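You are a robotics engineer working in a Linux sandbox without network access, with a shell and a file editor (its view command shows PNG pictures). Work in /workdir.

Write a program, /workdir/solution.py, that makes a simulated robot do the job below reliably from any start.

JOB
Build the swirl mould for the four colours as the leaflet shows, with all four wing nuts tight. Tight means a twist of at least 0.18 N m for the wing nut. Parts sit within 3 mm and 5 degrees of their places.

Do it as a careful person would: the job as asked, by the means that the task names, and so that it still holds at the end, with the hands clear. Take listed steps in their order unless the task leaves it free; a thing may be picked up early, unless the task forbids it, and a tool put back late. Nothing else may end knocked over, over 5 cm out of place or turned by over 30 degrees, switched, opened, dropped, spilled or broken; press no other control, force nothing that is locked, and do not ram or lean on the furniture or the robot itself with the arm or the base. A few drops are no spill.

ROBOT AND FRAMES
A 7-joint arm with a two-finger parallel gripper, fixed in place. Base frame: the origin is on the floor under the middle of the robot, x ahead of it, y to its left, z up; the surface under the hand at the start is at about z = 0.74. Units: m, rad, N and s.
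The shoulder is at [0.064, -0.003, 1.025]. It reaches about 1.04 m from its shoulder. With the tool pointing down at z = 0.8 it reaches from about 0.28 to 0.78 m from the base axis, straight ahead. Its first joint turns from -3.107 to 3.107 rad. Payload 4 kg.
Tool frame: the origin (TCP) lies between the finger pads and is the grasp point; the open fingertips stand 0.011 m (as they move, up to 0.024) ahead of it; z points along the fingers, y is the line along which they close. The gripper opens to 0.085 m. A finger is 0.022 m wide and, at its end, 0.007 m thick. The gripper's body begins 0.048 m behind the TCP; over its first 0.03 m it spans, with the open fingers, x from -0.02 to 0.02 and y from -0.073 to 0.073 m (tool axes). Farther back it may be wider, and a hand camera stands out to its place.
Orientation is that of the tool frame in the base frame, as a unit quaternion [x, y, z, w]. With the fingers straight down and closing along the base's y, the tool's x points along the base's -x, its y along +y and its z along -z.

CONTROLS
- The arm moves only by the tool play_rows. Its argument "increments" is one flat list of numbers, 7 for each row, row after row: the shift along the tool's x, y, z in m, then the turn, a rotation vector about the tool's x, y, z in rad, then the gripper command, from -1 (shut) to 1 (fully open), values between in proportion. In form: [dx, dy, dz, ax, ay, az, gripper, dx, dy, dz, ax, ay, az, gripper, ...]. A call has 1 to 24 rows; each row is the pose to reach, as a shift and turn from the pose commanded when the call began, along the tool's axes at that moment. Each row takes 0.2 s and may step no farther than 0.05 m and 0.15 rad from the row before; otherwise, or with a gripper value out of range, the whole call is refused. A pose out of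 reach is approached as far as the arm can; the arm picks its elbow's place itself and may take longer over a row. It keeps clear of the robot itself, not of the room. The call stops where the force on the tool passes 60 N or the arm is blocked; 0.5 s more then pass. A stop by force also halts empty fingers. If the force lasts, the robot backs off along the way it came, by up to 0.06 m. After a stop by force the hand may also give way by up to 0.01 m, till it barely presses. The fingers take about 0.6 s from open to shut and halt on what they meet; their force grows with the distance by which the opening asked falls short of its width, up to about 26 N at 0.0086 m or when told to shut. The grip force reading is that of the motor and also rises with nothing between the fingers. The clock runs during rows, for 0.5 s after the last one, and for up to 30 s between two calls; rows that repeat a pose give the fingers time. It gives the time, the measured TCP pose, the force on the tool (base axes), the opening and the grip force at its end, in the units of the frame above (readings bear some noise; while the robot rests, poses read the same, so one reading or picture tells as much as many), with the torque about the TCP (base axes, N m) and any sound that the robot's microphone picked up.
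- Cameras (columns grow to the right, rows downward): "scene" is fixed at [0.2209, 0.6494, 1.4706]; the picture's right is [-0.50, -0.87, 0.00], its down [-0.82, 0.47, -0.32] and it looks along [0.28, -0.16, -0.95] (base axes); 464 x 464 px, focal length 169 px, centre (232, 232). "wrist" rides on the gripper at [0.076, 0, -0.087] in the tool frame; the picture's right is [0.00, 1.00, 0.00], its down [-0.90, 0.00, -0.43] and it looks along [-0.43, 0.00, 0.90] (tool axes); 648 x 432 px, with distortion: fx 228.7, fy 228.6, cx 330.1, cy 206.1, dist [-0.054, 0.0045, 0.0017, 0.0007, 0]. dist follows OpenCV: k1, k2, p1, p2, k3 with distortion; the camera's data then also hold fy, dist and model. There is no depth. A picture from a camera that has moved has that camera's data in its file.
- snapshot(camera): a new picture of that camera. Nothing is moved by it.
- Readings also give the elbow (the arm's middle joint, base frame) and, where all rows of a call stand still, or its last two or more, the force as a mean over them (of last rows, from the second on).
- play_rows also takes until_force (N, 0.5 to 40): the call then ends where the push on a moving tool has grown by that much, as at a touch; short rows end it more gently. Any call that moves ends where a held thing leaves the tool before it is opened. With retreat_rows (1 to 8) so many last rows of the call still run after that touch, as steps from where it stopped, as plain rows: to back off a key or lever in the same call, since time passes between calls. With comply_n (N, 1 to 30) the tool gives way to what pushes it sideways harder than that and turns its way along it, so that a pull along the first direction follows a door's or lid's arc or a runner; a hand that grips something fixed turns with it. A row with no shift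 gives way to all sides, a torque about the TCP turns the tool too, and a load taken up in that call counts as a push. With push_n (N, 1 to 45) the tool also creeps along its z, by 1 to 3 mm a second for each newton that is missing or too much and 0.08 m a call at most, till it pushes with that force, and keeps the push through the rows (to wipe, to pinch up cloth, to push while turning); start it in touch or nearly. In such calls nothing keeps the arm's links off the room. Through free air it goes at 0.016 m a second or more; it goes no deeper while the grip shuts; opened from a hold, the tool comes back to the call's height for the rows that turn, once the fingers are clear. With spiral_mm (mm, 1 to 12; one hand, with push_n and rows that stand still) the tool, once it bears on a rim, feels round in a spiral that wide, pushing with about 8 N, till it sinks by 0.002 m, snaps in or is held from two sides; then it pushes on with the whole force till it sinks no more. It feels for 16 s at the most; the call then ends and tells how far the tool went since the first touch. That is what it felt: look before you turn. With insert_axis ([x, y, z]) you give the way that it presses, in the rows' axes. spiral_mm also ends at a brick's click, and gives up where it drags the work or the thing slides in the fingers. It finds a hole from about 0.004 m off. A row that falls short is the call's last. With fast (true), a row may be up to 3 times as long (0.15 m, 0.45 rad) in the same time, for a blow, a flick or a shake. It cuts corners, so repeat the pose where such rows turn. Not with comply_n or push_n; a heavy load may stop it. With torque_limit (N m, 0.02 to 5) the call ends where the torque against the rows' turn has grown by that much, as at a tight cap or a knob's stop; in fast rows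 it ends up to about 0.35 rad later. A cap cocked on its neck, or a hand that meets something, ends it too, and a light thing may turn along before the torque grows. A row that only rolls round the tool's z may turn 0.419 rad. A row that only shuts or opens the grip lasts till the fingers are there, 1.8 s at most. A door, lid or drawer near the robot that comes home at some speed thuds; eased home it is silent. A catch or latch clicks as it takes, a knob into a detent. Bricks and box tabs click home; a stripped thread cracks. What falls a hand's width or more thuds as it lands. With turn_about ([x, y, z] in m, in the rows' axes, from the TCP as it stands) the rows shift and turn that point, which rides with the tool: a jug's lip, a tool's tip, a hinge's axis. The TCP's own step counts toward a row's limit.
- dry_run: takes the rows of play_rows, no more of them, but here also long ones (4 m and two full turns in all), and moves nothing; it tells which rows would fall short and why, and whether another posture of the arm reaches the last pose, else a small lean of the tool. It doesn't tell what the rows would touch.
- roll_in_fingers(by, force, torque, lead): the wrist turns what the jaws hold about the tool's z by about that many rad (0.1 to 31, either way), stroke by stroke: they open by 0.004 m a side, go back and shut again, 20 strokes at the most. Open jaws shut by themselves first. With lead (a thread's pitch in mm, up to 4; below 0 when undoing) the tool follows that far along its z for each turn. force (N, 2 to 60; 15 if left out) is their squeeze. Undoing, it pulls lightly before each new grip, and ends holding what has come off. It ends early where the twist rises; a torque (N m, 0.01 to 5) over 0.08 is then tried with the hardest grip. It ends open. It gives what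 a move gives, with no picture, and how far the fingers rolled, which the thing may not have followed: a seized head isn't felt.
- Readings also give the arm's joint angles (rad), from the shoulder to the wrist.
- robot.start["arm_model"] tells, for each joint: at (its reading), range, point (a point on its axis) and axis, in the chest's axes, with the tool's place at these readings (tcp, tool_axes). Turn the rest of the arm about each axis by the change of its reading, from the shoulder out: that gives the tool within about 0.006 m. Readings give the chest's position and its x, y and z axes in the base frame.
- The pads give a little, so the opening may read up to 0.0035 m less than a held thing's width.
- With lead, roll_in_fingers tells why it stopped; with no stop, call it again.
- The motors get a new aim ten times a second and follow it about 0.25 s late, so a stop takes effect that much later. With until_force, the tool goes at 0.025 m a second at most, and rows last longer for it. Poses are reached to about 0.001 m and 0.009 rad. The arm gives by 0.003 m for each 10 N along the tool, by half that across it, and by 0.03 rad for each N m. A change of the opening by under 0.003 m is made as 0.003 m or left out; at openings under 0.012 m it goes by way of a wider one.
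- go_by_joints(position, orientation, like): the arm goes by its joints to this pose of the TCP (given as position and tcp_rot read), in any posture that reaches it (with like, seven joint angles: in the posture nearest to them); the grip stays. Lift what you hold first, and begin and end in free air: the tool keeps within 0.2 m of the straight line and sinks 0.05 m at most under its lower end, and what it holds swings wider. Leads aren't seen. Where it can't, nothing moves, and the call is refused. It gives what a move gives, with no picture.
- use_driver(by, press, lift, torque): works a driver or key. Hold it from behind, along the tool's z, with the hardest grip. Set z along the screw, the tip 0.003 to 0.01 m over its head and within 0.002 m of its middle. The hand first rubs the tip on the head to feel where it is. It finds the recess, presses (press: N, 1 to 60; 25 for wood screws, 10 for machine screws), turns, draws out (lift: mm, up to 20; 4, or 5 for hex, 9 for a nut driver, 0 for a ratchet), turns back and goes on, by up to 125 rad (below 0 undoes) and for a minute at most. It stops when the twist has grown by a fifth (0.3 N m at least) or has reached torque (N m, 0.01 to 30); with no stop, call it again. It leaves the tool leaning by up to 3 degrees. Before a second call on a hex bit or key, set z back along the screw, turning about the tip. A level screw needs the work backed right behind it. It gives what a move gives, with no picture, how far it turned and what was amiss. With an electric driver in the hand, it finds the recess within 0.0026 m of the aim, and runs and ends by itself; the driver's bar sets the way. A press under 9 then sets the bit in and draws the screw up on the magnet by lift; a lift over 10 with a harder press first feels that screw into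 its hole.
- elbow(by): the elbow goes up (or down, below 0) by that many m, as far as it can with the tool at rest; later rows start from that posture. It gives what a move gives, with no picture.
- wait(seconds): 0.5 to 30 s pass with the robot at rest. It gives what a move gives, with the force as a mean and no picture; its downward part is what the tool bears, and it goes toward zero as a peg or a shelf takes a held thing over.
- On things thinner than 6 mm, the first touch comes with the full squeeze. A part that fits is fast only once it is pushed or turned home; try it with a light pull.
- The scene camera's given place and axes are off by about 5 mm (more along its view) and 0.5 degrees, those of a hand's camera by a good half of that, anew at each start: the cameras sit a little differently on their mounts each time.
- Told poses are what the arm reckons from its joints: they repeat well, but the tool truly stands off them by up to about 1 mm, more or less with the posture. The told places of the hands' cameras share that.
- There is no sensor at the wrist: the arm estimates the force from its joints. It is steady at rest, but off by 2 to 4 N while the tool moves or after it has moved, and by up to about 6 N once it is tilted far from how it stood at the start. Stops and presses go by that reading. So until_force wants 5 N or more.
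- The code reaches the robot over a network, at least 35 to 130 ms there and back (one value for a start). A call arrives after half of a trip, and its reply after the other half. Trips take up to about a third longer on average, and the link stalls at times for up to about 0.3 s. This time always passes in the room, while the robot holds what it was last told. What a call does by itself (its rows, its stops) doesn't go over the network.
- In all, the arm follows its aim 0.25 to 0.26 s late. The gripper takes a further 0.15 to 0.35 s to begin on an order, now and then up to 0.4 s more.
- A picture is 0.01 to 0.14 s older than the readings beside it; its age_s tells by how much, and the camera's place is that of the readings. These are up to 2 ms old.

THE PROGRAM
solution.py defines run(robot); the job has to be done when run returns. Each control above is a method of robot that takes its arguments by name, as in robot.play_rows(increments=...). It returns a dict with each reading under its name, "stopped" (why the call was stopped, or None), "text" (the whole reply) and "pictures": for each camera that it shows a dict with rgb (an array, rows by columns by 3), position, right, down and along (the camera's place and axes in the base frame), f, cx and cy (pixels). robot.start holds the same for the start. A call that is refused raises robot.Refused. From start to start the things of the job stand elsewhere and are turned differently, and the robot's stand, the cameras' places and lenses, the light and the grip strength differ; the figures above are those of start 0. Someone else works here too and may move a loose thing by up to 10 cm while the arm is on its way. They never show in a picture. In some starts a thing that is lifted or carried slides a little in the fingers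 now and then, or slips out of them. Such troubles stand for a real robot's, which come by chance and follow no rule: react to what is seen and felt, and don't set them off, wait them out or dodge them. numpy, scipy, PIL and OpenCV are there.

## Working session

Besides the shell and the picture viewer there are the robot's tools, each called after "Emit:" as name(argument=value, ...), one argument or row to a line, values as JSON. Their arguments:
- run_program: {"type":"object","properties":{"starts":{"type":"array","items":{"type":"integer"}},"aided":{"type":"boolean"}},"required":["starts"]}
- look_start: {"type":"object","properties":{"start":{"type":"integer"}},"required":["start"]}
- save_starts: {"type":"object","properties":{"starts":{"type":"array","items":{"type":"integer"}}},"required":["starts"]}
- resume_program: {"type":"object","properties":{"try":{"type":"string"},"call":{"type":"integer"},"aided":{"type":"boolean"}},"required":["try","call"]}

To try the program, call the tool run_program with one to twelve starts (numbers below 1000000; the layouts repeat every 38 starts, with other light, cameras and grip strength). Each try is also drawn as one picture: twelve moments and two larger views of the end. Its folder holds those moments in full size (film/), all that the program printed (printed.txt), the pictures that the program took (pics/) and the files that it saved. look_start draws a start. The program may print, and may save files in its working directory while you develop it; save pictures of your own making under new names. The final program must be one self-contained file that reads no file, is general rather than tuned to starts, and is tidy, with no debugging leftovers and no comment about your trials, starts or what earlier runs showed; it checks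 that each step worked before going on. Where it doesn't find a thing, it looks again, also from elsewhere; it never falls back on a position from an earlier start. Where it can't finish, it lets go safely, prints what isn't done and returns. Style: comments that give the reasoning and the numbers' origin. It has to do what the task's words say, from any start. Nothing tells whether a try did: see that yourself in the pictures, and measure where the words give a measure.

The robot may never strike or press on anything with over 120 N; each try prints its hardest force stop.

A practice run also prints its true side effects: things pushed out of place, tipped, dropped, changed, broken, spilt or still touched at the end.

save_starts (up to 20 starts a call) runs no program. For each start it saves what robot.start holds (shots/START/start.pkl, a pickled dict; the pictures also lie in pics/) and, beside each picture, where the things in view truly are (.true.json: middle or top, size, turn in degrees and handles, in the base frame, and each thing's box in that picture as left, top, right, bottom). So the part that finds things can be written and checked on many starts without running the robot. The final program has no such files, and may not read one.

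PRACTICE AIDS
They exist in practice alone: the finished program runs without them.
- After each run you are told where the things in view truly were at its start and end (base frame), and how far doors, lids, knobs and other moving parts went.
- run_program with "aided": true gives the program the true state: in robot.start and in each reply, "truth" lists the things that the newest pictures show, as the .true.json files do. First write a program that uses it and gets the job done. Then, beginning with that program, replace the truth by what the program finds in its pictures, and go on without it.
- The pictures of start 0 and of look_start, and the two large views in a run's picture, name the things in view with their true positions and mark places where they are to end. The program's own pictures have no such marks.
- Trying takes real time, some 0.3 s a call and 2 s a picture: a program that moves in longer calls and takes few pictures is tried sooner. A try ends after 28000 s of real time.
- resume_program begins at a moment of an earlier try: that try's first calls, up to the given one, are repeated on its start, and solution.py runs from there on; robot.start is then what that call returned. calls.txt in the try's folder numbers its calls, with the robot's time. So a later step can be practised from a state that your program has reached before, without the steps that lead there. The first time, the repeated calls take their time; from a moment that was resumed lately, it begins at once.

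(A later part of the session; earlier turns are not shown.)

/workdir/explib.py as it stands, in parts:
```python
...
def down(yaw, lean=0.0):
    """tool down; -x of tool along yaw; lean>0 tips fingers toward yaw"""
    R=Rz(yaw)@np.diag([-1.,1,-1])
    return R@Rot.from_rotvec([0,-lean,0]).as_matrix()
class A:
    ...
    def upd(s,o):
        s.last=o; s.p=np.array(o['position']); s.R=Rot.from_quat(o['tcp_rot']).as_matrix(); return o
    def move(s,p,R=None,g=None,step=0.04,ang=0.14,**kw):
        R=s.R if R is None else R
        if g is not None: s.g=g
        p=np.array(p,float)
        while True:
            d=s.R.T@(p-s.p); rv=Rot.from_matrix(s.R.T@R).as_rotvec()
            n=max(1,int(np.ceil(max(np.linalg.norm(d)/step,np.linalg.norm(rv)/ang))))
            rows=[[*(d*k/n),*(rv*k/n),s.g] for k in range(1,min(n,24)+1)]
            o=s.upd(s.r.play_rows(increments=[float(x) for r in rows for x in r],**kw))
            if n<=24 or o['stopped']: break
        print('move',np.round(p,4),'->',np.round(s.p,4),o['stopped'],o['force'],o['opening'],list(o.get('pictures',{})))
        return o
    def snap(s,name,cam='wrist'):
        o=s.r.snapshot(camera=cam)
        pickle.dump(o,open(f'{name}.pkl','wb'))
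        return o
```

Emit:
run_program(
  starts=[0],
  aided=true,
)

```text
start 0: the program ran to its end; ended at 79 s after 72 calls; force stops 0; side effects: none; picture: runs/005_start0/film.png
truly, at the start (base frame, m): mould base middle [0.511, 0.451, 0.796], turned 126.0 degrees; brass pin middle [0.161, 0.432, 0.798], turned -52.0 degrees; brass pin middle [0.208, 0.469, 0.798], turned -52.0 degrees; long mould wall middle [0.077, 0.659, 0.782], turned 15.0 degrees; long mould wall middle [0.215, 0.617, 0.783], turned 45.0 degrees; slotted mould end middle [0.155, 0.504, 0.783], turned 38.0 degrees; slotted mould end middle [0.273, 0.596, 0.783], turned 38.0 degrees; divider middle [0.642, 0.13, 0.796], turned 45.0 degrees; divider middle [0.669, 0.103, 0.796], turned -135.0 degrees; divider middle [0.696, 0.076, 0.796], turned 45.0 degrees; spacer comb middle [0.342, 0.305, 0.754], turned 164.0 degrees; clamp bar middle [0.605, 0.266, 0.76], turned -45.0 degrees; clamp bar middle [0.651, 0.22, 0.76], turned -45.0 degrees; wing nut middle [0.391, 0.164, 0.747], turned 158.0 degrees; wing nut middle [0.574, 0.161, 0.755], turned -156.0 degrees; wing nut middle [0.404, 0.219, 0.747], turned 117.0 degrees
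truly, at the end (base frame, m): mould base middle [0.511, 0.451, 0.796], turned 126.0 degrees; long mould wall middle [0.077, 0.659, 0.782], turned 15.0 degrees; long mould wall middle [0.215, 0.617, 0.783], turned 45.0 degrees; slotted mould end middle [0.155, 0.504, 0.783], turned 38.0 degrees; slotted mould end middle [0.273, 0.596, 0.783], turned 38.0 degrees; divider middle [0.642, 0.13, 0.796], turned 45.0 degrees; divider middle [0.669, 0.103, 0.796], turned -135.0 degrees; divider middle [0.696, 0.076, 0.796], turned 45.0 degrees; spacer comb middle [0.342, 0.305, 0.754], turned 164.0 degrees; clamp bar middle [0.605, 0.266, 0.76], turned -45.0 degrees; clamp bar middle [0.651, 0.22, 0.76], turned -45.0 degrees; wing nut middle [0.574, 0.161, 0.755], turned -156.0 degrees; wing nut middle [0.404, 0.219, 0.747], turned 117.0 degrees; wing nut middle [0.466, 0.27, 0.747], turned -92.0 degrees; divider board middle [0.623, 0.149, 0.753], turned -45.0 degrees; face cloth middle [0.975, 0.213, 0.747], its own corners [[1.003, 0.169, 0.748], [1.184, 0.226, 0.764], [0.897, 0.169, 0.748], [0.775, 0.239, 0.743]], 61% lying open
[0.3572 0.3579 0.93  ] -> [0.3572 0.3579 0.9303] None [-3.0, -1.2, 1.3] 0.0851 []
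move [0.3572 0.3579 0.8116] -> [0.3572 0.3585 0.8112] None [-2.4, -0.7, 1.3] 0.0851 []
move [0.3572 0.3585 0.93  ] -> [0.3576 0.3575 0.9309] None [-1.4, 1.2, 0.1] 0.0851 []
move [0.3406 0.3    0.93  ] -> [0.3403 0.3005 0.9294] None [-2.2, 0.9, -0.3] 0.0851 []
move [0.3406 0.3    0.88  ] -> [0.3406 0.3002 0.8797] None [-2.5, 0.7, 0.5] 0.0851 []
move [0.3406 0.3002 0.93  ] -> [0.3409 0.2991 0.9307] None [-2.6, 0.5, -1.2] 0.0851 []
move [0.4563 0.2457 0.93  ] -> [0.4561 0.2464 0.9292] None [-3.4, 0.7, 0.7] 0.0851 []
move [0.4563 0.2457 0.7768] -> [0.457  0.245  0.7759] None [-1.9, 0.5, 1.7] 0.0851 []
move [0.457 0.245 0.93 ] -> [0.4573 0.245  0.9318] None [-3.2, 0.1, -0.1] 0.0851 []
move [0.4307 0.1667 0.93  ] -> [0.4311 0.1668 0.929 ] None [-3.1, -0.2, 0.6] 0.0851 []
move [0.4307 0.1667 0.7768] -> [0.4304 0.1667 0.7768] None [-0.7, 0.6, 1.7] 0.0851 []
move [0.4304 0.1667 0.93  ] -> [0.4299 0.1657 0.9305] None [-3.9, 2.1, 1.3] 0.0851 []
move [0.3773 0.2713 0.93  ] -> [0.3799 0.2649 0.9297] None [-1.9, 0.0, 0.2] 0.0851 []
move [0.3773 0.2713 0.7768] -> [0.3782 0.2657 0.9101] None [-1.2, -0.6, 2.0] 0.0851 []
move [0.3782 0.2657 0.93  ] -> [0.3769 0.2657 0.9304] None [-2.5, 1.1, 1.1] 0.0851 []
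move [0.6648 0.2798 0.93  ] -> [0.5937 0.2752 0.9288] None [-1.8, 0.3, 0.7] 0.0851 []
move [0.6648 0.2798 0.8314] -> [0.6648 0.281  0.8308] None [-3.4, 0.8, 0.8] 0.0851 []
move [0.6648 0.281  0.93  ] -> [0.6644 0.2783 0.8968] None [-2.2, 0.1, 0.4] 0.0851 []
move [0.6605 0.2105 0.93  ] -> [0.6614 0.2093 0.93  ] None [-1.2, 0.8, 1.7] 0.0851 []
move [0.6605 0.2105 0.871 ] -> [0.6602 0.2112 0.8716] None [-1.5, 0.0, 2.0] 0.0851 []
move [0.6602 0.2112 0.93  ] -> [0.6598 0.2116 0.9293] None [-2.2, 1.3, 0.8] 0.0851 []
move [0.7015 0.0705 0.931 ] -> [0.702  0.0699 0.9307] None [-3.4, -0.9, 1.8] 0.0851 []
move [0.7015 0.0705 0.931 ] -> [0.7016 0.0702 0.931 ] None [-2.9, -1.0, 1.5] 0.0851 []
move [0.7016 0.0702 0.931 ] -> [0.7016 0.0703 0.931 ] None [-2.9, -1.0, 1.4] 0.0851 []
move [0.6309 0.1411 0.93  ] -> [0.631  0.1417 0.9298] None [-2.6, -0.6, 1.2] 0.0851 []
move [0.6309 0.1411 0.9191] -> [0.631  0.1411 0.9187] None [-1.5, 0.1, 0.9] 0.0851 []
move [0.631  0.1411 0.93  ] -> [0.6302 0.1413 0.9305] None [-1.6, -0.2, 1.5] 0.0851 []
move [0.7036 0.1376 0.93  ] -> [0.6974 0.1375 0.9291] None [-2.4, 0.2, -0.5] 0.0851 []
move [0.7036 0.1376 0.9112] -> [0.6971 0.1367 0.9285] None [-2.0, -0.1, 0.2] 0.0851 []
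```

```bash
cd /workdir; cat > sheet.py <<'E'
import cv2,sys,pickle,numpy as np
# usage: sheet.py out cols scale files...
out,cols,sc=sys.argv[1],int(sys.argv[2]),float(sys.argv[3])
ims=[]
for f in sys.argv[4:]:
    if f.endswith('.pkl'):
        o=pickle.load(open(f,'rb')); im=list(o['pictures'].values())[0]['rgb'][:,:,::-1].copy()
    else: im=cv2.imread(f)
    if im.shape[:2]!=(432,648):
        c=np.zeros((432,648,3),np.uint8); s=min(432/im.shape[0],648/im.shape[1]); im=cv2.resize(im,None,fx=s,fy=s,interpolation=cv2.INTER_AREA); c[:im.shape[0],:im.shape[1]]=im[:432,:648]; im=c
    im=cv2.resize(im,None,fx=sc,fy=sc,interpolation=cv2.INTER_CUBIC)
    cv2.putText(im,f.split('/')[-1],(5,im.shape[0]-8),0,0.6,(0,255,255),2)
    ims.append(im)
while len(ims)%cols: ims.append(ims[0]*0)
cv2.imwrite(out,np.vstack([np.hstack(ims[i:i+cols]) for i in range(0,len(ims),cols)]))
E
R=runs/005_start0; python3 sheet.py v/a.png 3 1 $R/{base0,base1,base2,wall0,wall1,end0,end1,pin0,comb0}.pkl;python3 sheet.py v/b.png 3 1 $R/{comb1,nut0,nut1,nut2,bar0,bar1,div0,div1,div2}.pkl
```

```text
(no output)
```

View /workdir/v/a.png

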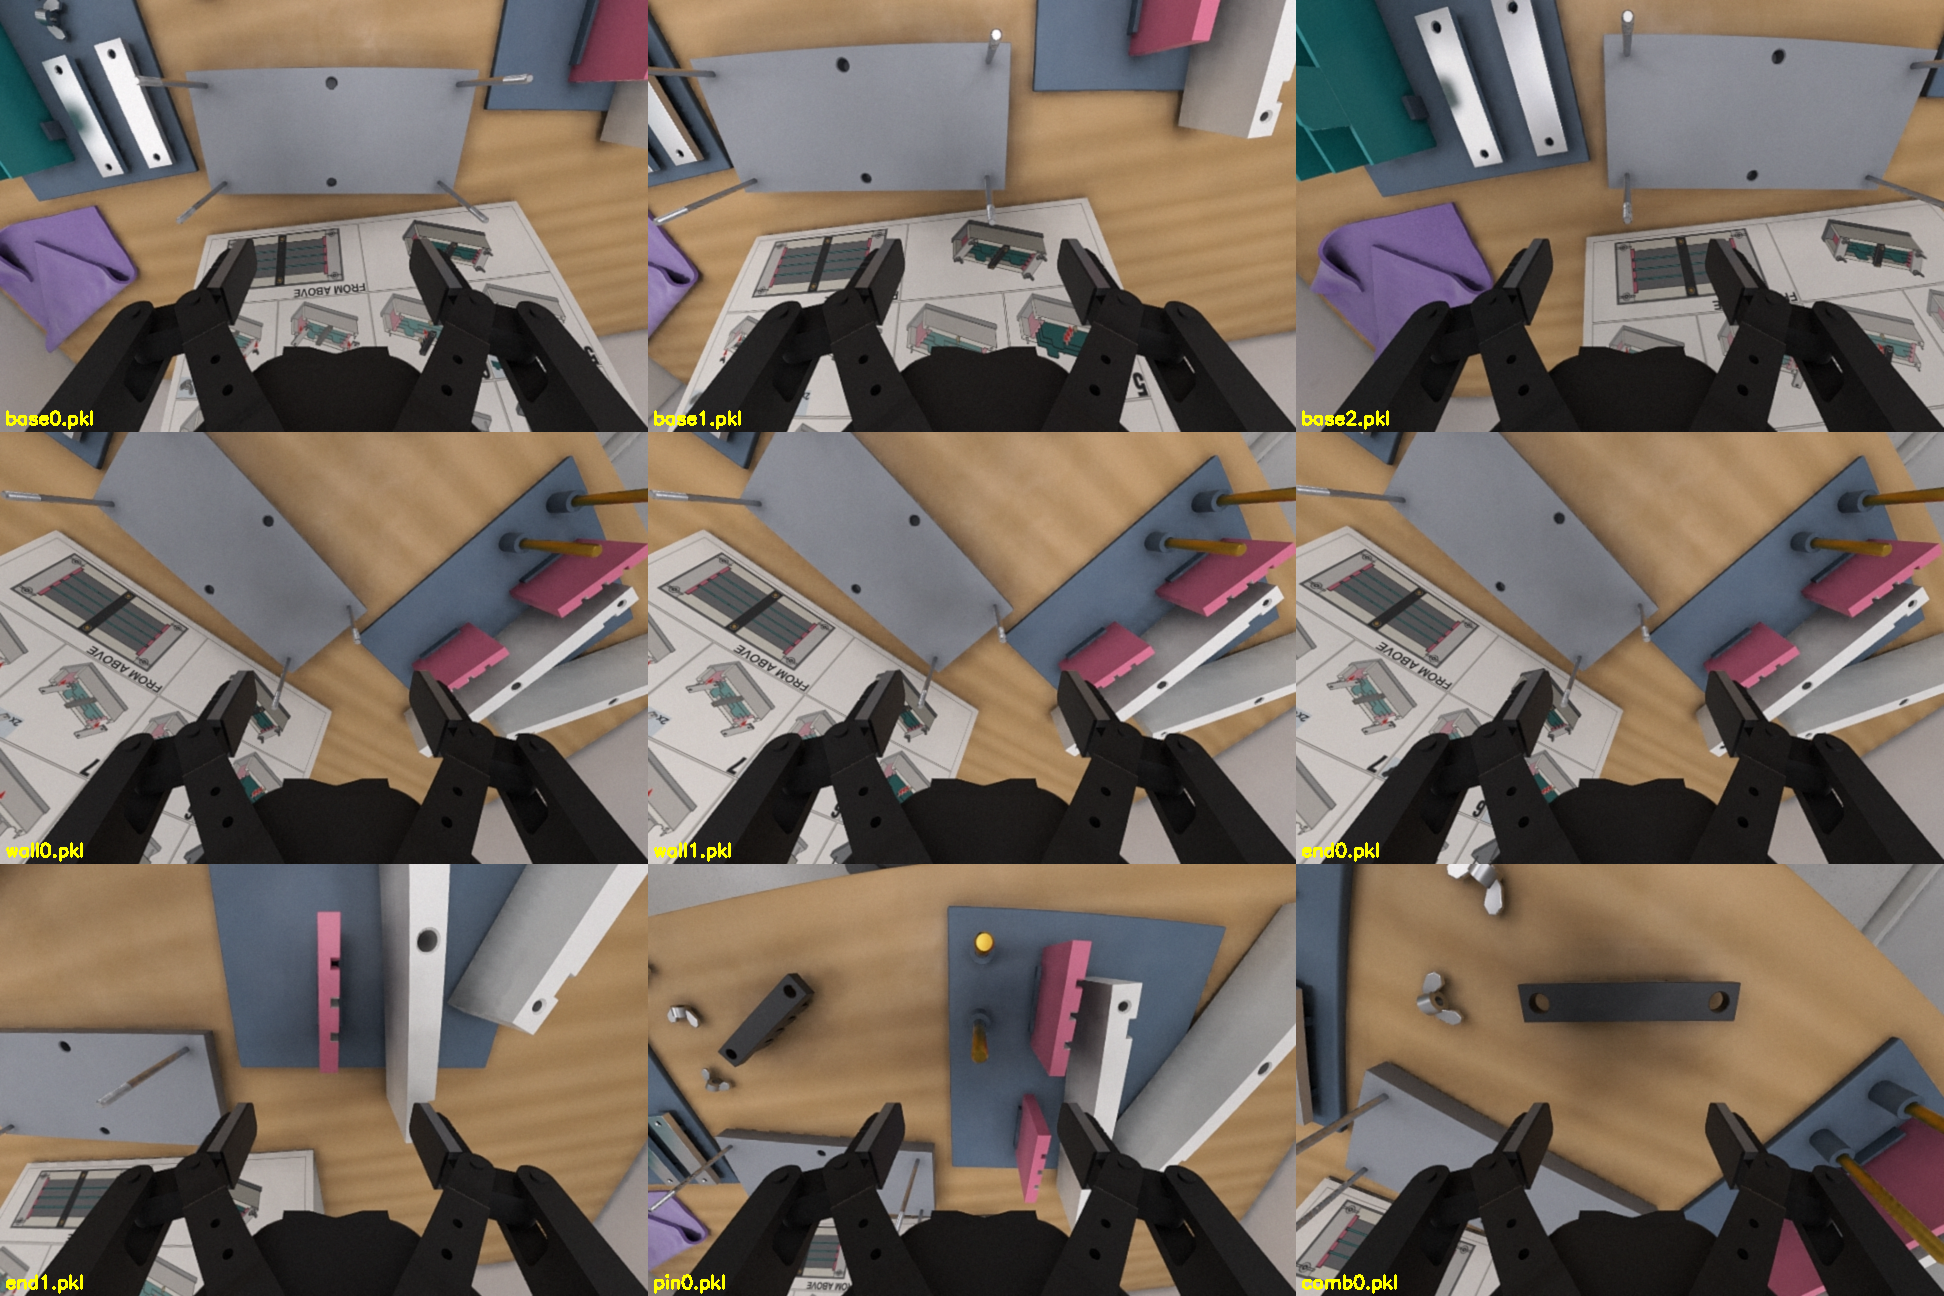

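View /workdir/v/b.png

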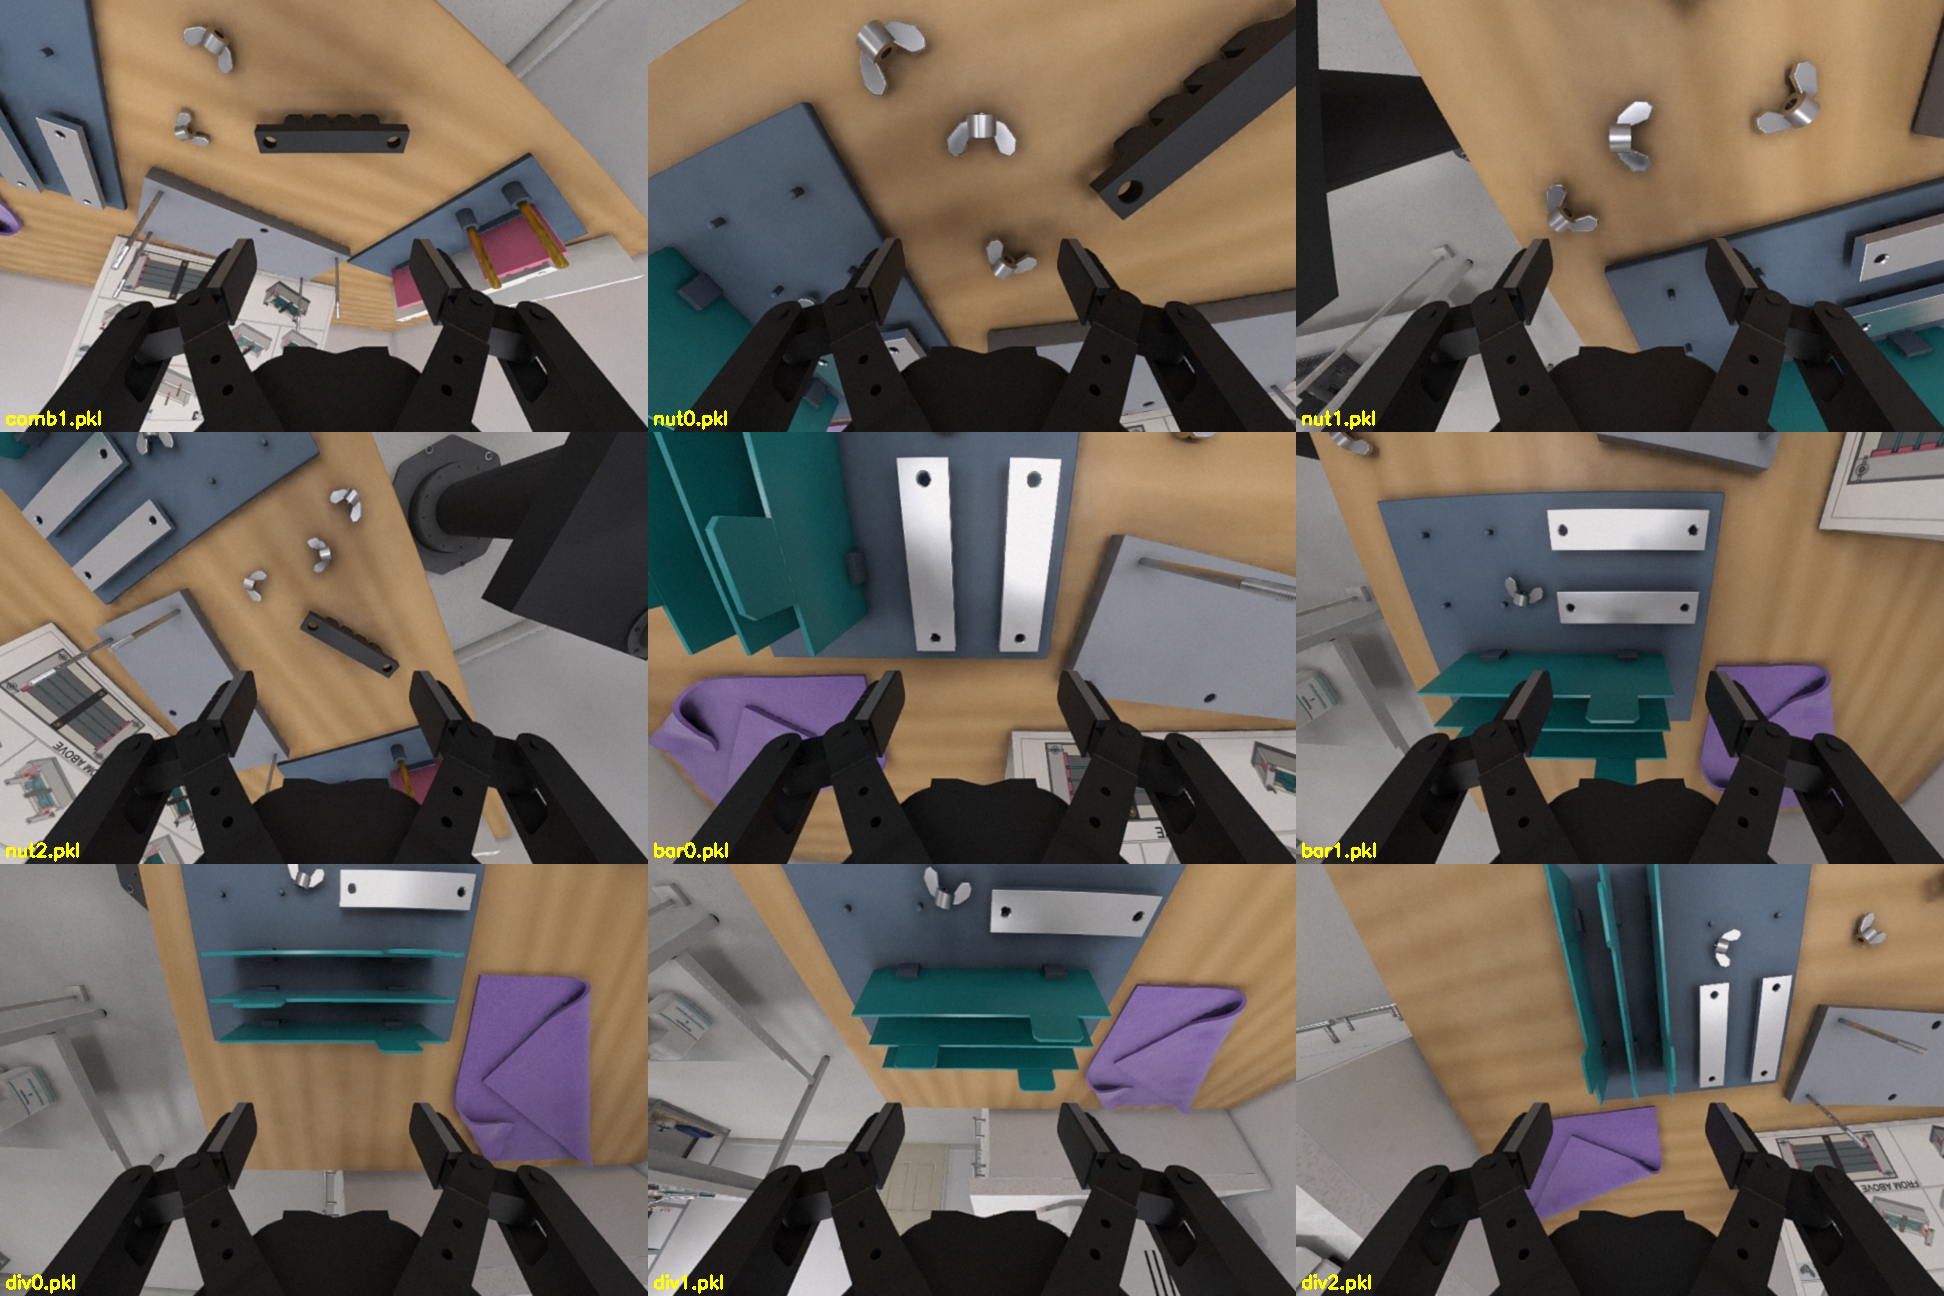

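View /workdir/runs/005_start0/film.png

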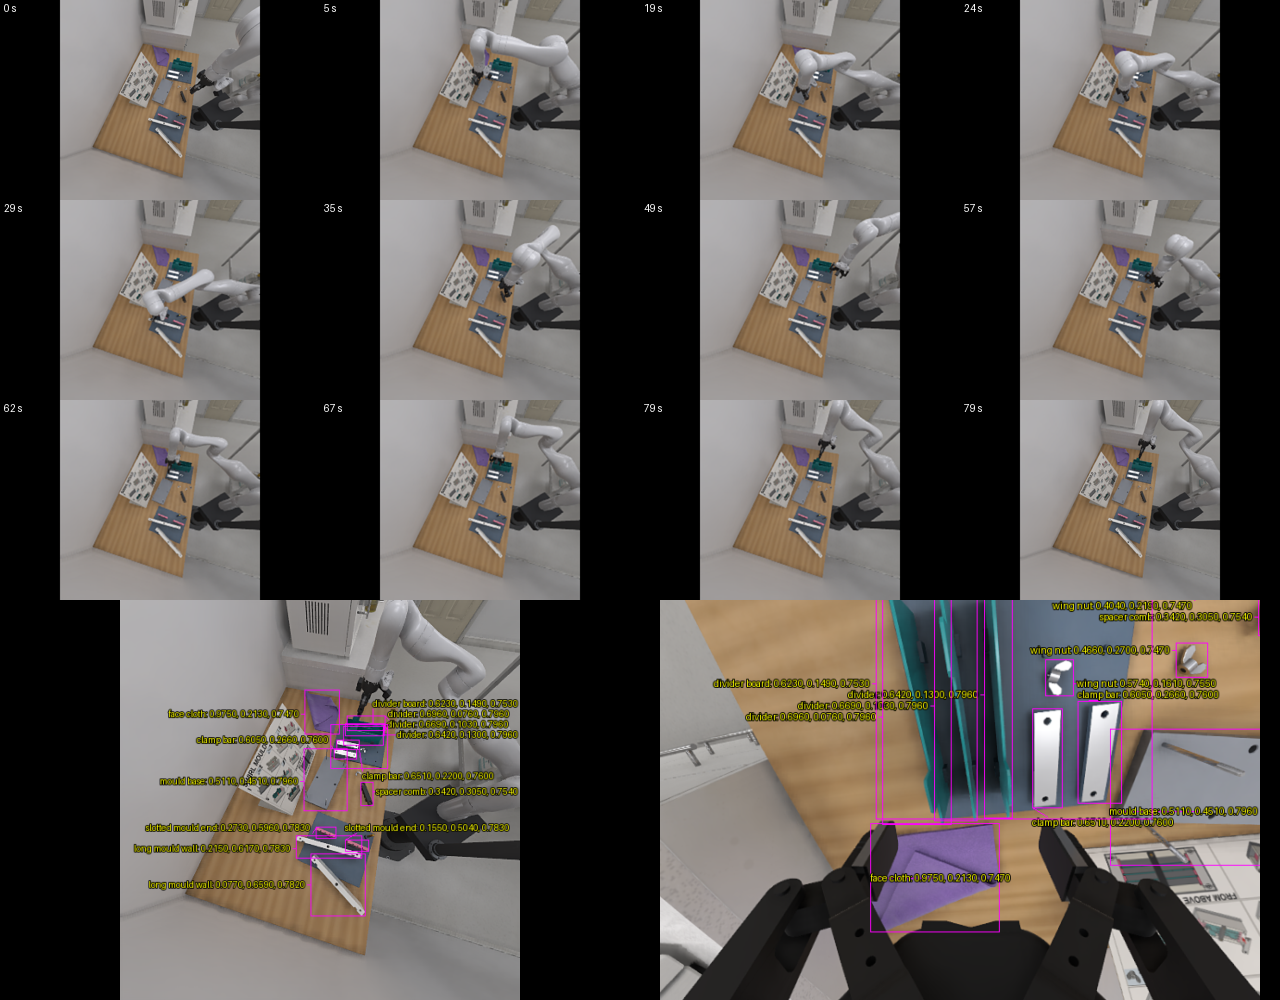

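```bash
cd /workdir; python3 - <<'E'
import pickle,numpy as np,glob
from scipy.spatial.transform import Rotation as Rot
for i in range(0,38,3):
    d=pickle.load(open(f'shots/{i}/start.pkl','rb'))
    R=Rot.from_quat(d['tcp_rot']).as_matrix(); w=d['pictures']['wrist']
    print(i,np.round(R.T@(w['position']-d['position']),4),np.round(R.T@w['along'],4),np.round(R.T@w['right'],4),w['f'],w['cx'],w['cy'],w['dist'],np.round(np.array(d['arm_model']['point'][0]),3),d['chest position'])
for n in 'base0 base1 wall0 end1 pin0 comb0 nut0 nut1 nut2 bar0 bar1 div0 div2'.split():
    o=pickle.load(open(f'runs/005_start0/{n}.pkl','rb')); print(n,o['text'],o['taken'],o['pictures']['wrist']['age_s'])
E
ims=""; for i in 2 5 9 11 13 17 24 35 37; do ims="$ims shots/$i/pics/000_wrist.png"; done; python3 sheet.py v/a.png 3 1 $ims
```

```text
0 [ 0.0766 -0.0006 -0.0859] [-0.4327  0.0017  0.9016] [ 0.001   1.     -0.0015] 228.7 330.1 206.1 [-0.054   0.0045  0.0017  0.0007  0.    ] [ 0.06   0.    -0.128] [0.0, -0.0, 1.0246]
3 [ 0.0767  0.0001 -0.0862] [-0.4296 -0.001   0.903 ] [0.     1.     0.0011] 228.7 330.1 206.1 [-0.054   0.0045  0.0017  0.0007  0.    ] [ 0.06   0.    -0.128] [0.0001, -0.0, 1.025]
6 [ 0.0762  0.0003 -0.0862] [-0.4309 -0.0024  0.9023] [0.001  1.     0.0032] 228.7 330.1 206.1 [-0.054   0.0045  0.0017  0.0007  0.    ] [ 0.06   0.    -0.128] [0.0, -0.0, 1.0245]
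9 [ 0.0764 -0.0003 -0.086 ] [-4.294e-01 -4.000e-04  9.032e-01] [-4.e-04  1.e+00  2.e-04] 228.7 330.1 206.1 [-0.054   0.0045  0.0017  0.0007  0.    ] [ 0.06   0.    -0.128] [0.0001, -0.0, 1.0247]
12 [ 0.0761  0.0003 -0.0857] [-4.308e-01  1.000e-04  9.024e-01] [0. 1. 0.] 228.7 330.1 206.1 [-0.054   0.0045  0.0017  0.0007  0.    ] [ 0.06   0.    -0.128] [0.0001, -0.0001, 1.0248]
15 [ 0.0765 -0.0001 -0.086 ] [-0.4306 -0.0013  0.9025] [-6.0e-04  1.0e+00  1.2e-03] 228.7 330.1 206.1 [-0.054   0.0045  0.0017  0.0007  0.    ] [ 0.06   0.    -0.128] [-0.0, -0.0, 1.0249]
18 [ 0.0761  0.0001 -0.086 ] [-0.4301  0.0012  0.9028] [ 1.6e-03  1.0e+00 -5.0e-04] 228.7 330.1 206.1 [-0.054   0.0045  0.0017  0.0007  0.    ] [ 0.06   0.    -0.128] [-0.0001, 0.0, 1.0248]
21 [ 0.0759 -0.     -0.0859] [-0.4309 -0.0011  0.9024] [2.0e-04 1.0e+00 1.3e-03] 228.7 330.1 206.1 [-0.054   0.0045  0.0017  0.0007  0.    ] [ 0.06   0.    -0.128] [-0.0, 0.0, 1.0248]
24 [ 0.0762 -0.0003 -0.0861] [-0.4301  0.0014  0.9028] [ 2.0e-04  1.0e+00 -1.5e-03] 228.7 330.1 206.1 [-0.054   0.0045  0.0017  0.0007  0.    ] [ 0.06   0.    -0.128] [-0.0, -0.0, 1.0247]
27 [ 0.0767  0.0004 -0.0861] [-0.4326  0.0011  0.9016] [2.4e-03 1.0e+00 1.0e-04] 228.7 330.1 206.1 [-0.054   0.0045  0.0017  0.0007  0.    ] [ 0.06   0.    -0.128] [-0.0, -0.0001, 1.0248]
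30 [ 0.0765  0.0002 -0.0861] [-4.300e-01  6.000e-04  9.029e-01] [-0.0012  1.     -0.0012] 228.7 330.1 206.1 [-0.054   0.0045  0.0017  0.0007  0.    ] [ 0.06   0.    -0.128] [-0.0, 0.0001, 1.0249]
33 [ 0.077  -0.0001 -0.086 ] [-4.301e-01  5.000e-04  9.028e-01] [1.9e-03 1.0e+00 3.0e-04] 228.7 330.1 206.1 [-0.054   0.0045  0.0017  0.0007  0.    ] [ 0.06   0.    -0.128] [-0.0002, 0.0, 1.0248]
36 [ 0.0758 -0.0002 -0.0863] [-4.299e-01 -7.000e-04  9.029e-01] [-2.e-04  1.e+00  7.e-04] 228.7 330.1 206.1 [-0.054   0.0045  0.0017  0.0007  0.    ] [ 0.06   0.    -0.128] [-0.0, -0.0001, 1.0248]
base0 taken  0.107
base1 taken  0.099
wall0 taken  0.109
end1 taken  0.105
pin0 taken  0.094
comb0 taken  0.108
nut0 taken  0.085
nut1 taken  0.106
nut2 taken  0.091
bar0 taken  0.113
bar1 taken  0.087
div0 taken  0.098
div2 taken  0.083
```

View /workdir/v/a.png

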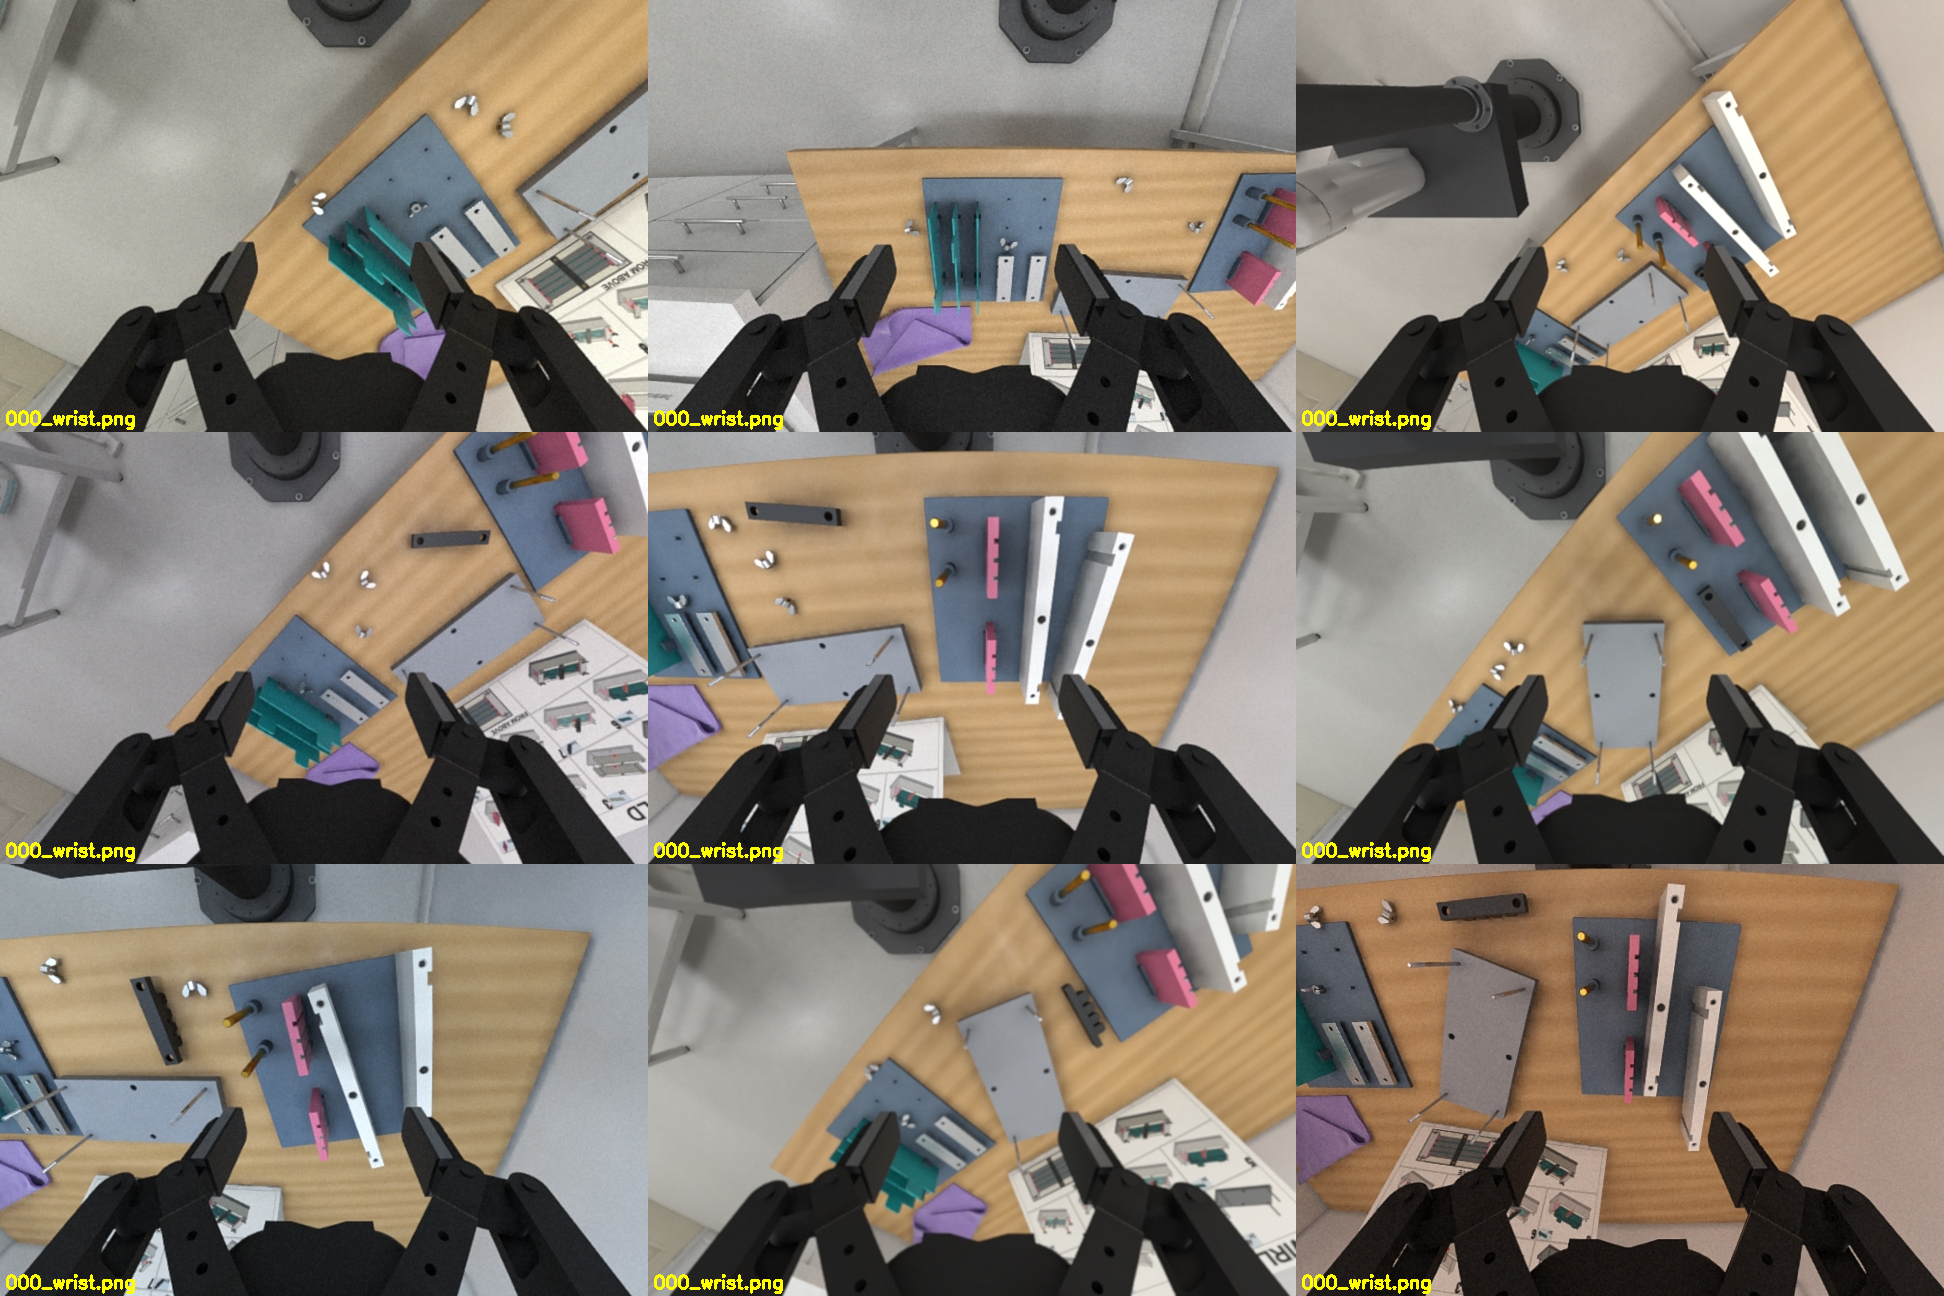

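```bash
cd /workdir; cat explib.py > solution.py; cat >> solution.py <<'E'
def run(robot):
    a=A(robot)
    def pr(tag,o): print(tag,o['position'],o['tcp_rot'],o['force'],o['ft_torque'],np.round(o['joint angles'],2).tolist(),o['time_s'],o['stopped'])
    def raw(tag,rows,**k):
        o=a.upd(robot.play_rows(increments=[float(x) for r in rows for x in r],**k)); pr(tag,o); return o
    def cam():
        w=robot.snapshot(camera='wrist')['pictures']['wrist']; print('   cam',w['position'],w['right'],w['down'])
    o=robot.go_by_joints(position=[0.45,0.35,0.95],orientation=Rot.from_matrix(down(np.radians(-50))).as_quat().tolist()); a.upd(o); pr('gbj',o); print(o['text']);print(Rot.from_matrix(down(np.radians(-50))).as_quat())
    for i in range(3): raw('zero',[[0]*6+[1]])
    for i in range(2): pr('wait',robot.wait(seconds=0.5))
    cam()
    for i in range(6): raw('x+.3mm',[[0.0003,0,0,0,0,0,1]])
    cam()
    for i in range(6): raw('x-.3mm',[[-0.0003,0,0,0,0,0,1]])
    cam()
    for i in range(5): raw('yaw+.002',[[0,0,0,0,0,0.002,1]]); cam()
    for i in range(5): raw('yaw-.002',[[0,0,0,0,0,-0.002,1]]); cam()
    for i in range(6): raw('z+20mm',[[0,0,0.01,0,0,0,1],[0,0,0.02,0,0,0,1]] if i<3 else [[0,0,-0.01,0,0,0,1],[0,0,-0.02,0,0,0,1]])
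    cam()
    for i in range(4): raw('y 100mm',[[0,0.025*k*(1-2*(i%2)),0,0,0,0,1] for k in range(1,5)])
    for i in range(10): raw('roll',[[0,0,0,0,0,0.14*k,1] for k in range(1,4)])
    for i in range(14): raw('roll',[[0,0,0,0,0,-0.14*k,1] for k in range(1,4)])
    for i in range(4): raw('roll',[[0,0,0,0,0,0.14*k,1] for k in range(1,4)])
    print(robot.dry_run(increments=[0,0.6,0,0,0,0,1]))
    print(robot.dry_run(increments=[0,0.1,0,0,0,0,1]))
    pr('elbow',robot.elbow(by=0.2))
    for g in (0.5,0,-0.5,-0.8,-1,1):
        o=raw('g',[[0]*6+[g]]); print(g,o['opening'],o['finger_force']); a.snap(f'g{g}')
E
```

```text
(no output)
```

Emit:
run_program(
  starts=[0],
)

```text
start 0: the program ran to its end; ended at 76 s after 95 calls; force stops 0; side effects: none; picture: runs/006_start0/film.png
truly, at the start (base frame, m): mould base middle [0.511, 0.451, 0.796], turned 126.0 degrees; brass pin middle [0.161, 0.432, 0.798], turned -52.0 degrees; brass pin middle [0.208, 0.469, 0.798], turned -52.0 degrees; long mould wall middle [0.077, 0.659, 0.782], turned 15.0 degrees; long mould wall middle [0.215, 0.617, 0.783], turned 45.0 degrees; slotted mould end middle [0.155, 0.504, 0.783], turned 38.0 degrees; slotted mould end middle [0.273, 0.596, 0.783], turned 38.0 degrees; divider middle [0.642, 0.13, 0.796], turned 45.0 degrees; divider middle [0.669, 0.103, 0.796], turned -135.0 degrees; divider middle [0.696, 0.076, 0.796], turned 45.0 degrees; spacer comb middle [0.342, 0.305, 0.754], turned 164.0 degrees; clamp bar middle [0.605, 0.266, 0.76], turned -45.0 degrees; clamp bar middle [0.651, 0.22, 0.76], turned -45.0 degrees; wing nut middle [0.391, 0.164, 0.747], turned 158.0 degrees; wing nut middle [0.574, 0.161, 0.755], turned -156.0 degrees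; wing nut middle [0.404, 0.219, 0.747], turned 117.0 degrees
truly, at the end (base frame, m): mould base middle [0.511, 0.451, 0.796], turned 126.0 degrees; long mould wall middle [0.077, 0.659, 0.782], turned 15.0 degrees; long mould wall middle [0.215, 0.617, 0.783], turned 45.0 degrees; slotted mould end middle [0.155, 0.504, 0.783], turned 38.0 degrees; slotted mould end middle [0.273, 0.596, 0.783], turned 38.0 degrees; divider middle [0.642, 0.13, 0.796], turned 45.0 degrees; divider middle [0.669, 0.103, 0.796], turned -135.0 degrees; divider middle [0.696, 0.076, 0.796], turned 45.0 degrees; spacer comb middle [0.342, 0.305, 0.754], turned 164.0 degrees; clamp bar middle [0.605, 0.266, 0.76], turned -45.0 degrees; clamp bar middle [0.651, 0.22, 0.76], turned -45.0 degrees; wing nut middle [0.391, 0.164, 0.747], turned 158.0 degrees; wing nut middle [0.574, 0.161, 0.755], turned -156.0 degrees; wing nut middle [0.404, 0.219, 0.747], turned 117.0 degrees; wing nut middle [0.466, 0.27, 0.747], turned -92.0 degrees; divider board middle [0.623, 0.149, 0.753], turned -45.0 degrees
, 0.58, 0.08, 1.37, -0.04, 1.19, 2.41] 60.2 None
roll [0.4498, 0.35, 0.9494] [-0.194, 0.981, 0.0, 0.002] [-2.6, -1.1, -0.5] [0.19, -0.39, -0.16] [0.7, 0.58, -0.04, 1.37, 0.03, 1.18, 2.78] 61.4 None
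roll [0.4496, 0.3499, 0.9499] [-0.393, 0.919, -0.001, 0.0] [-1.8, 0.6, 1.2] [0.0, -0.28, -0.05] [0.54, 0.61, -0.34, 1.36, 0.21, 1.21, 3.06] 62.6 None
roll [0.4501, 0.3504, 0.9505] [-0.193, 0.981, -0.001, -0.001] [-2.7, -0.3, 1.5] [0.13, -0.4, -0.11] [0.55, 0.61, -0.31, 1.35, 0.19, 1.21, 2.65] 63.9 None
roll [0.4503, 0.3504, 0.9502] [0.018, 1.0, -0.001, -0.001] [-2.5, 0.6, 0.8] [-0.14, -0.39, -0.13] [0.6, 0.6, -0.22, 1.35, 0.13, 1.2, 2.28] 65.0 None
roll [0.4505, 0.3504, 0.9502] [0.225, 0.974, -0.002, -0.001] [-2.1, 0.2, 0.2] [0.05, -0.33, -0.14] [0.65, 0.6, -0.13, 1.35, 0.07, 1.2, 1.9] 66.2 None
roll [0.4498, 0.35, 0.9504] [0.425, 0.905, -0.001, 0.002] [-1.8, 0.2, 2.0] [0.05, -0.28, -0.07] [0.73, 0.58, 0.0, 1.37, 0.0, 1.19, 1.53] 67.3 None
{'stopped': None, 'text': 'would fall short: row 1 (row 1: joint 4 at its end (1 is at the shoulder); short by 0.426 m and 0.0 rad; no clear posture reaches the last pose from here)', 'would fall short': 'row 1 (row 1: joint 4 at its end (1 is at the shoulder); short by 0.426 m and 0.0 rad; no clear posture reaches the last pose from here)', 'pictures': {}}
{'stopped': None, 'text': 'every row is in reach', 'every row is in reach': '', 'pictures': {}}
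elbow [0.4498, 0.35, 0.9505] [0.424, 0.906, -0.001, 0.002] [-1.7, 0.4, 2.3] [0.01, -0.28, -0.14] [0.73, 0.58, 0.0, 1.37, 0.0, 1.19, 1.53] 68.3 None
g [0.4498, 0.35, 0.9505] [0.424, 0.906, -0.001, 0.002] [-1.6, 0.4, 2.2] [0.01, -0.26, -0.14] [0.73, 0.58, 0.0, 1.37, 0.0, 1.19, 1.53] 69.4 None
0.5 0.064 0.1
g [0.4498, 0.35, 0.9505] [0.424, 0.906, -0.001, 0.002] [-1.5, 0.3, 2.4] [0.01, -0.23, -0.14] [0.73, 0.58, 0.0, 1.37, 0.0, 1.19, 1.53] 70.8 None
0 0.0419 0.0
g [0.4498, 0.35, 0.9505] [0.424, 0.906, -0.001, 0.002] [-1.4, 0.4, 2.6] [0.01, -0.23, -0.14] [0.73, 0.58, 0.0, 1.37, 0.0, 1.19, 1.53] 72.0 None
-0.5 0.0211 0.1
g [0.4498, 0.35, 0.9505] [0.424, 0.906, -0.001, 0.002] [-1.5, 0.3, 2.4] [0.01, -0.24, -0.14] [0.73, 0.58, 0.0, 1.37, 0.0, 1.19, 1.53] 73.2 None
-0.8 0.0083 0.1
g [0.4498, 0.35, 0.9505] [0.424, 0.906, -0.001, 0.002] [-1.6, 0.4, 2.2] [0.01, -0.26, -0.14] [0.73, 0.58, 0.0, 1.37, 0.0, 1.19, 1.53] 74.2 None
-1 0.0 18.7
g [0.4498, 0.35, 0.9505] [0.424, 0.906, -0.001, 0.002] [-1.6, 0.3, 2.5] [0.02, -0.25, -0.14] [0.73, 0.58, 0.0, 1.37, 0.0, 1.19, 1.53] 75.8 None
1 0.0848 0.1
```

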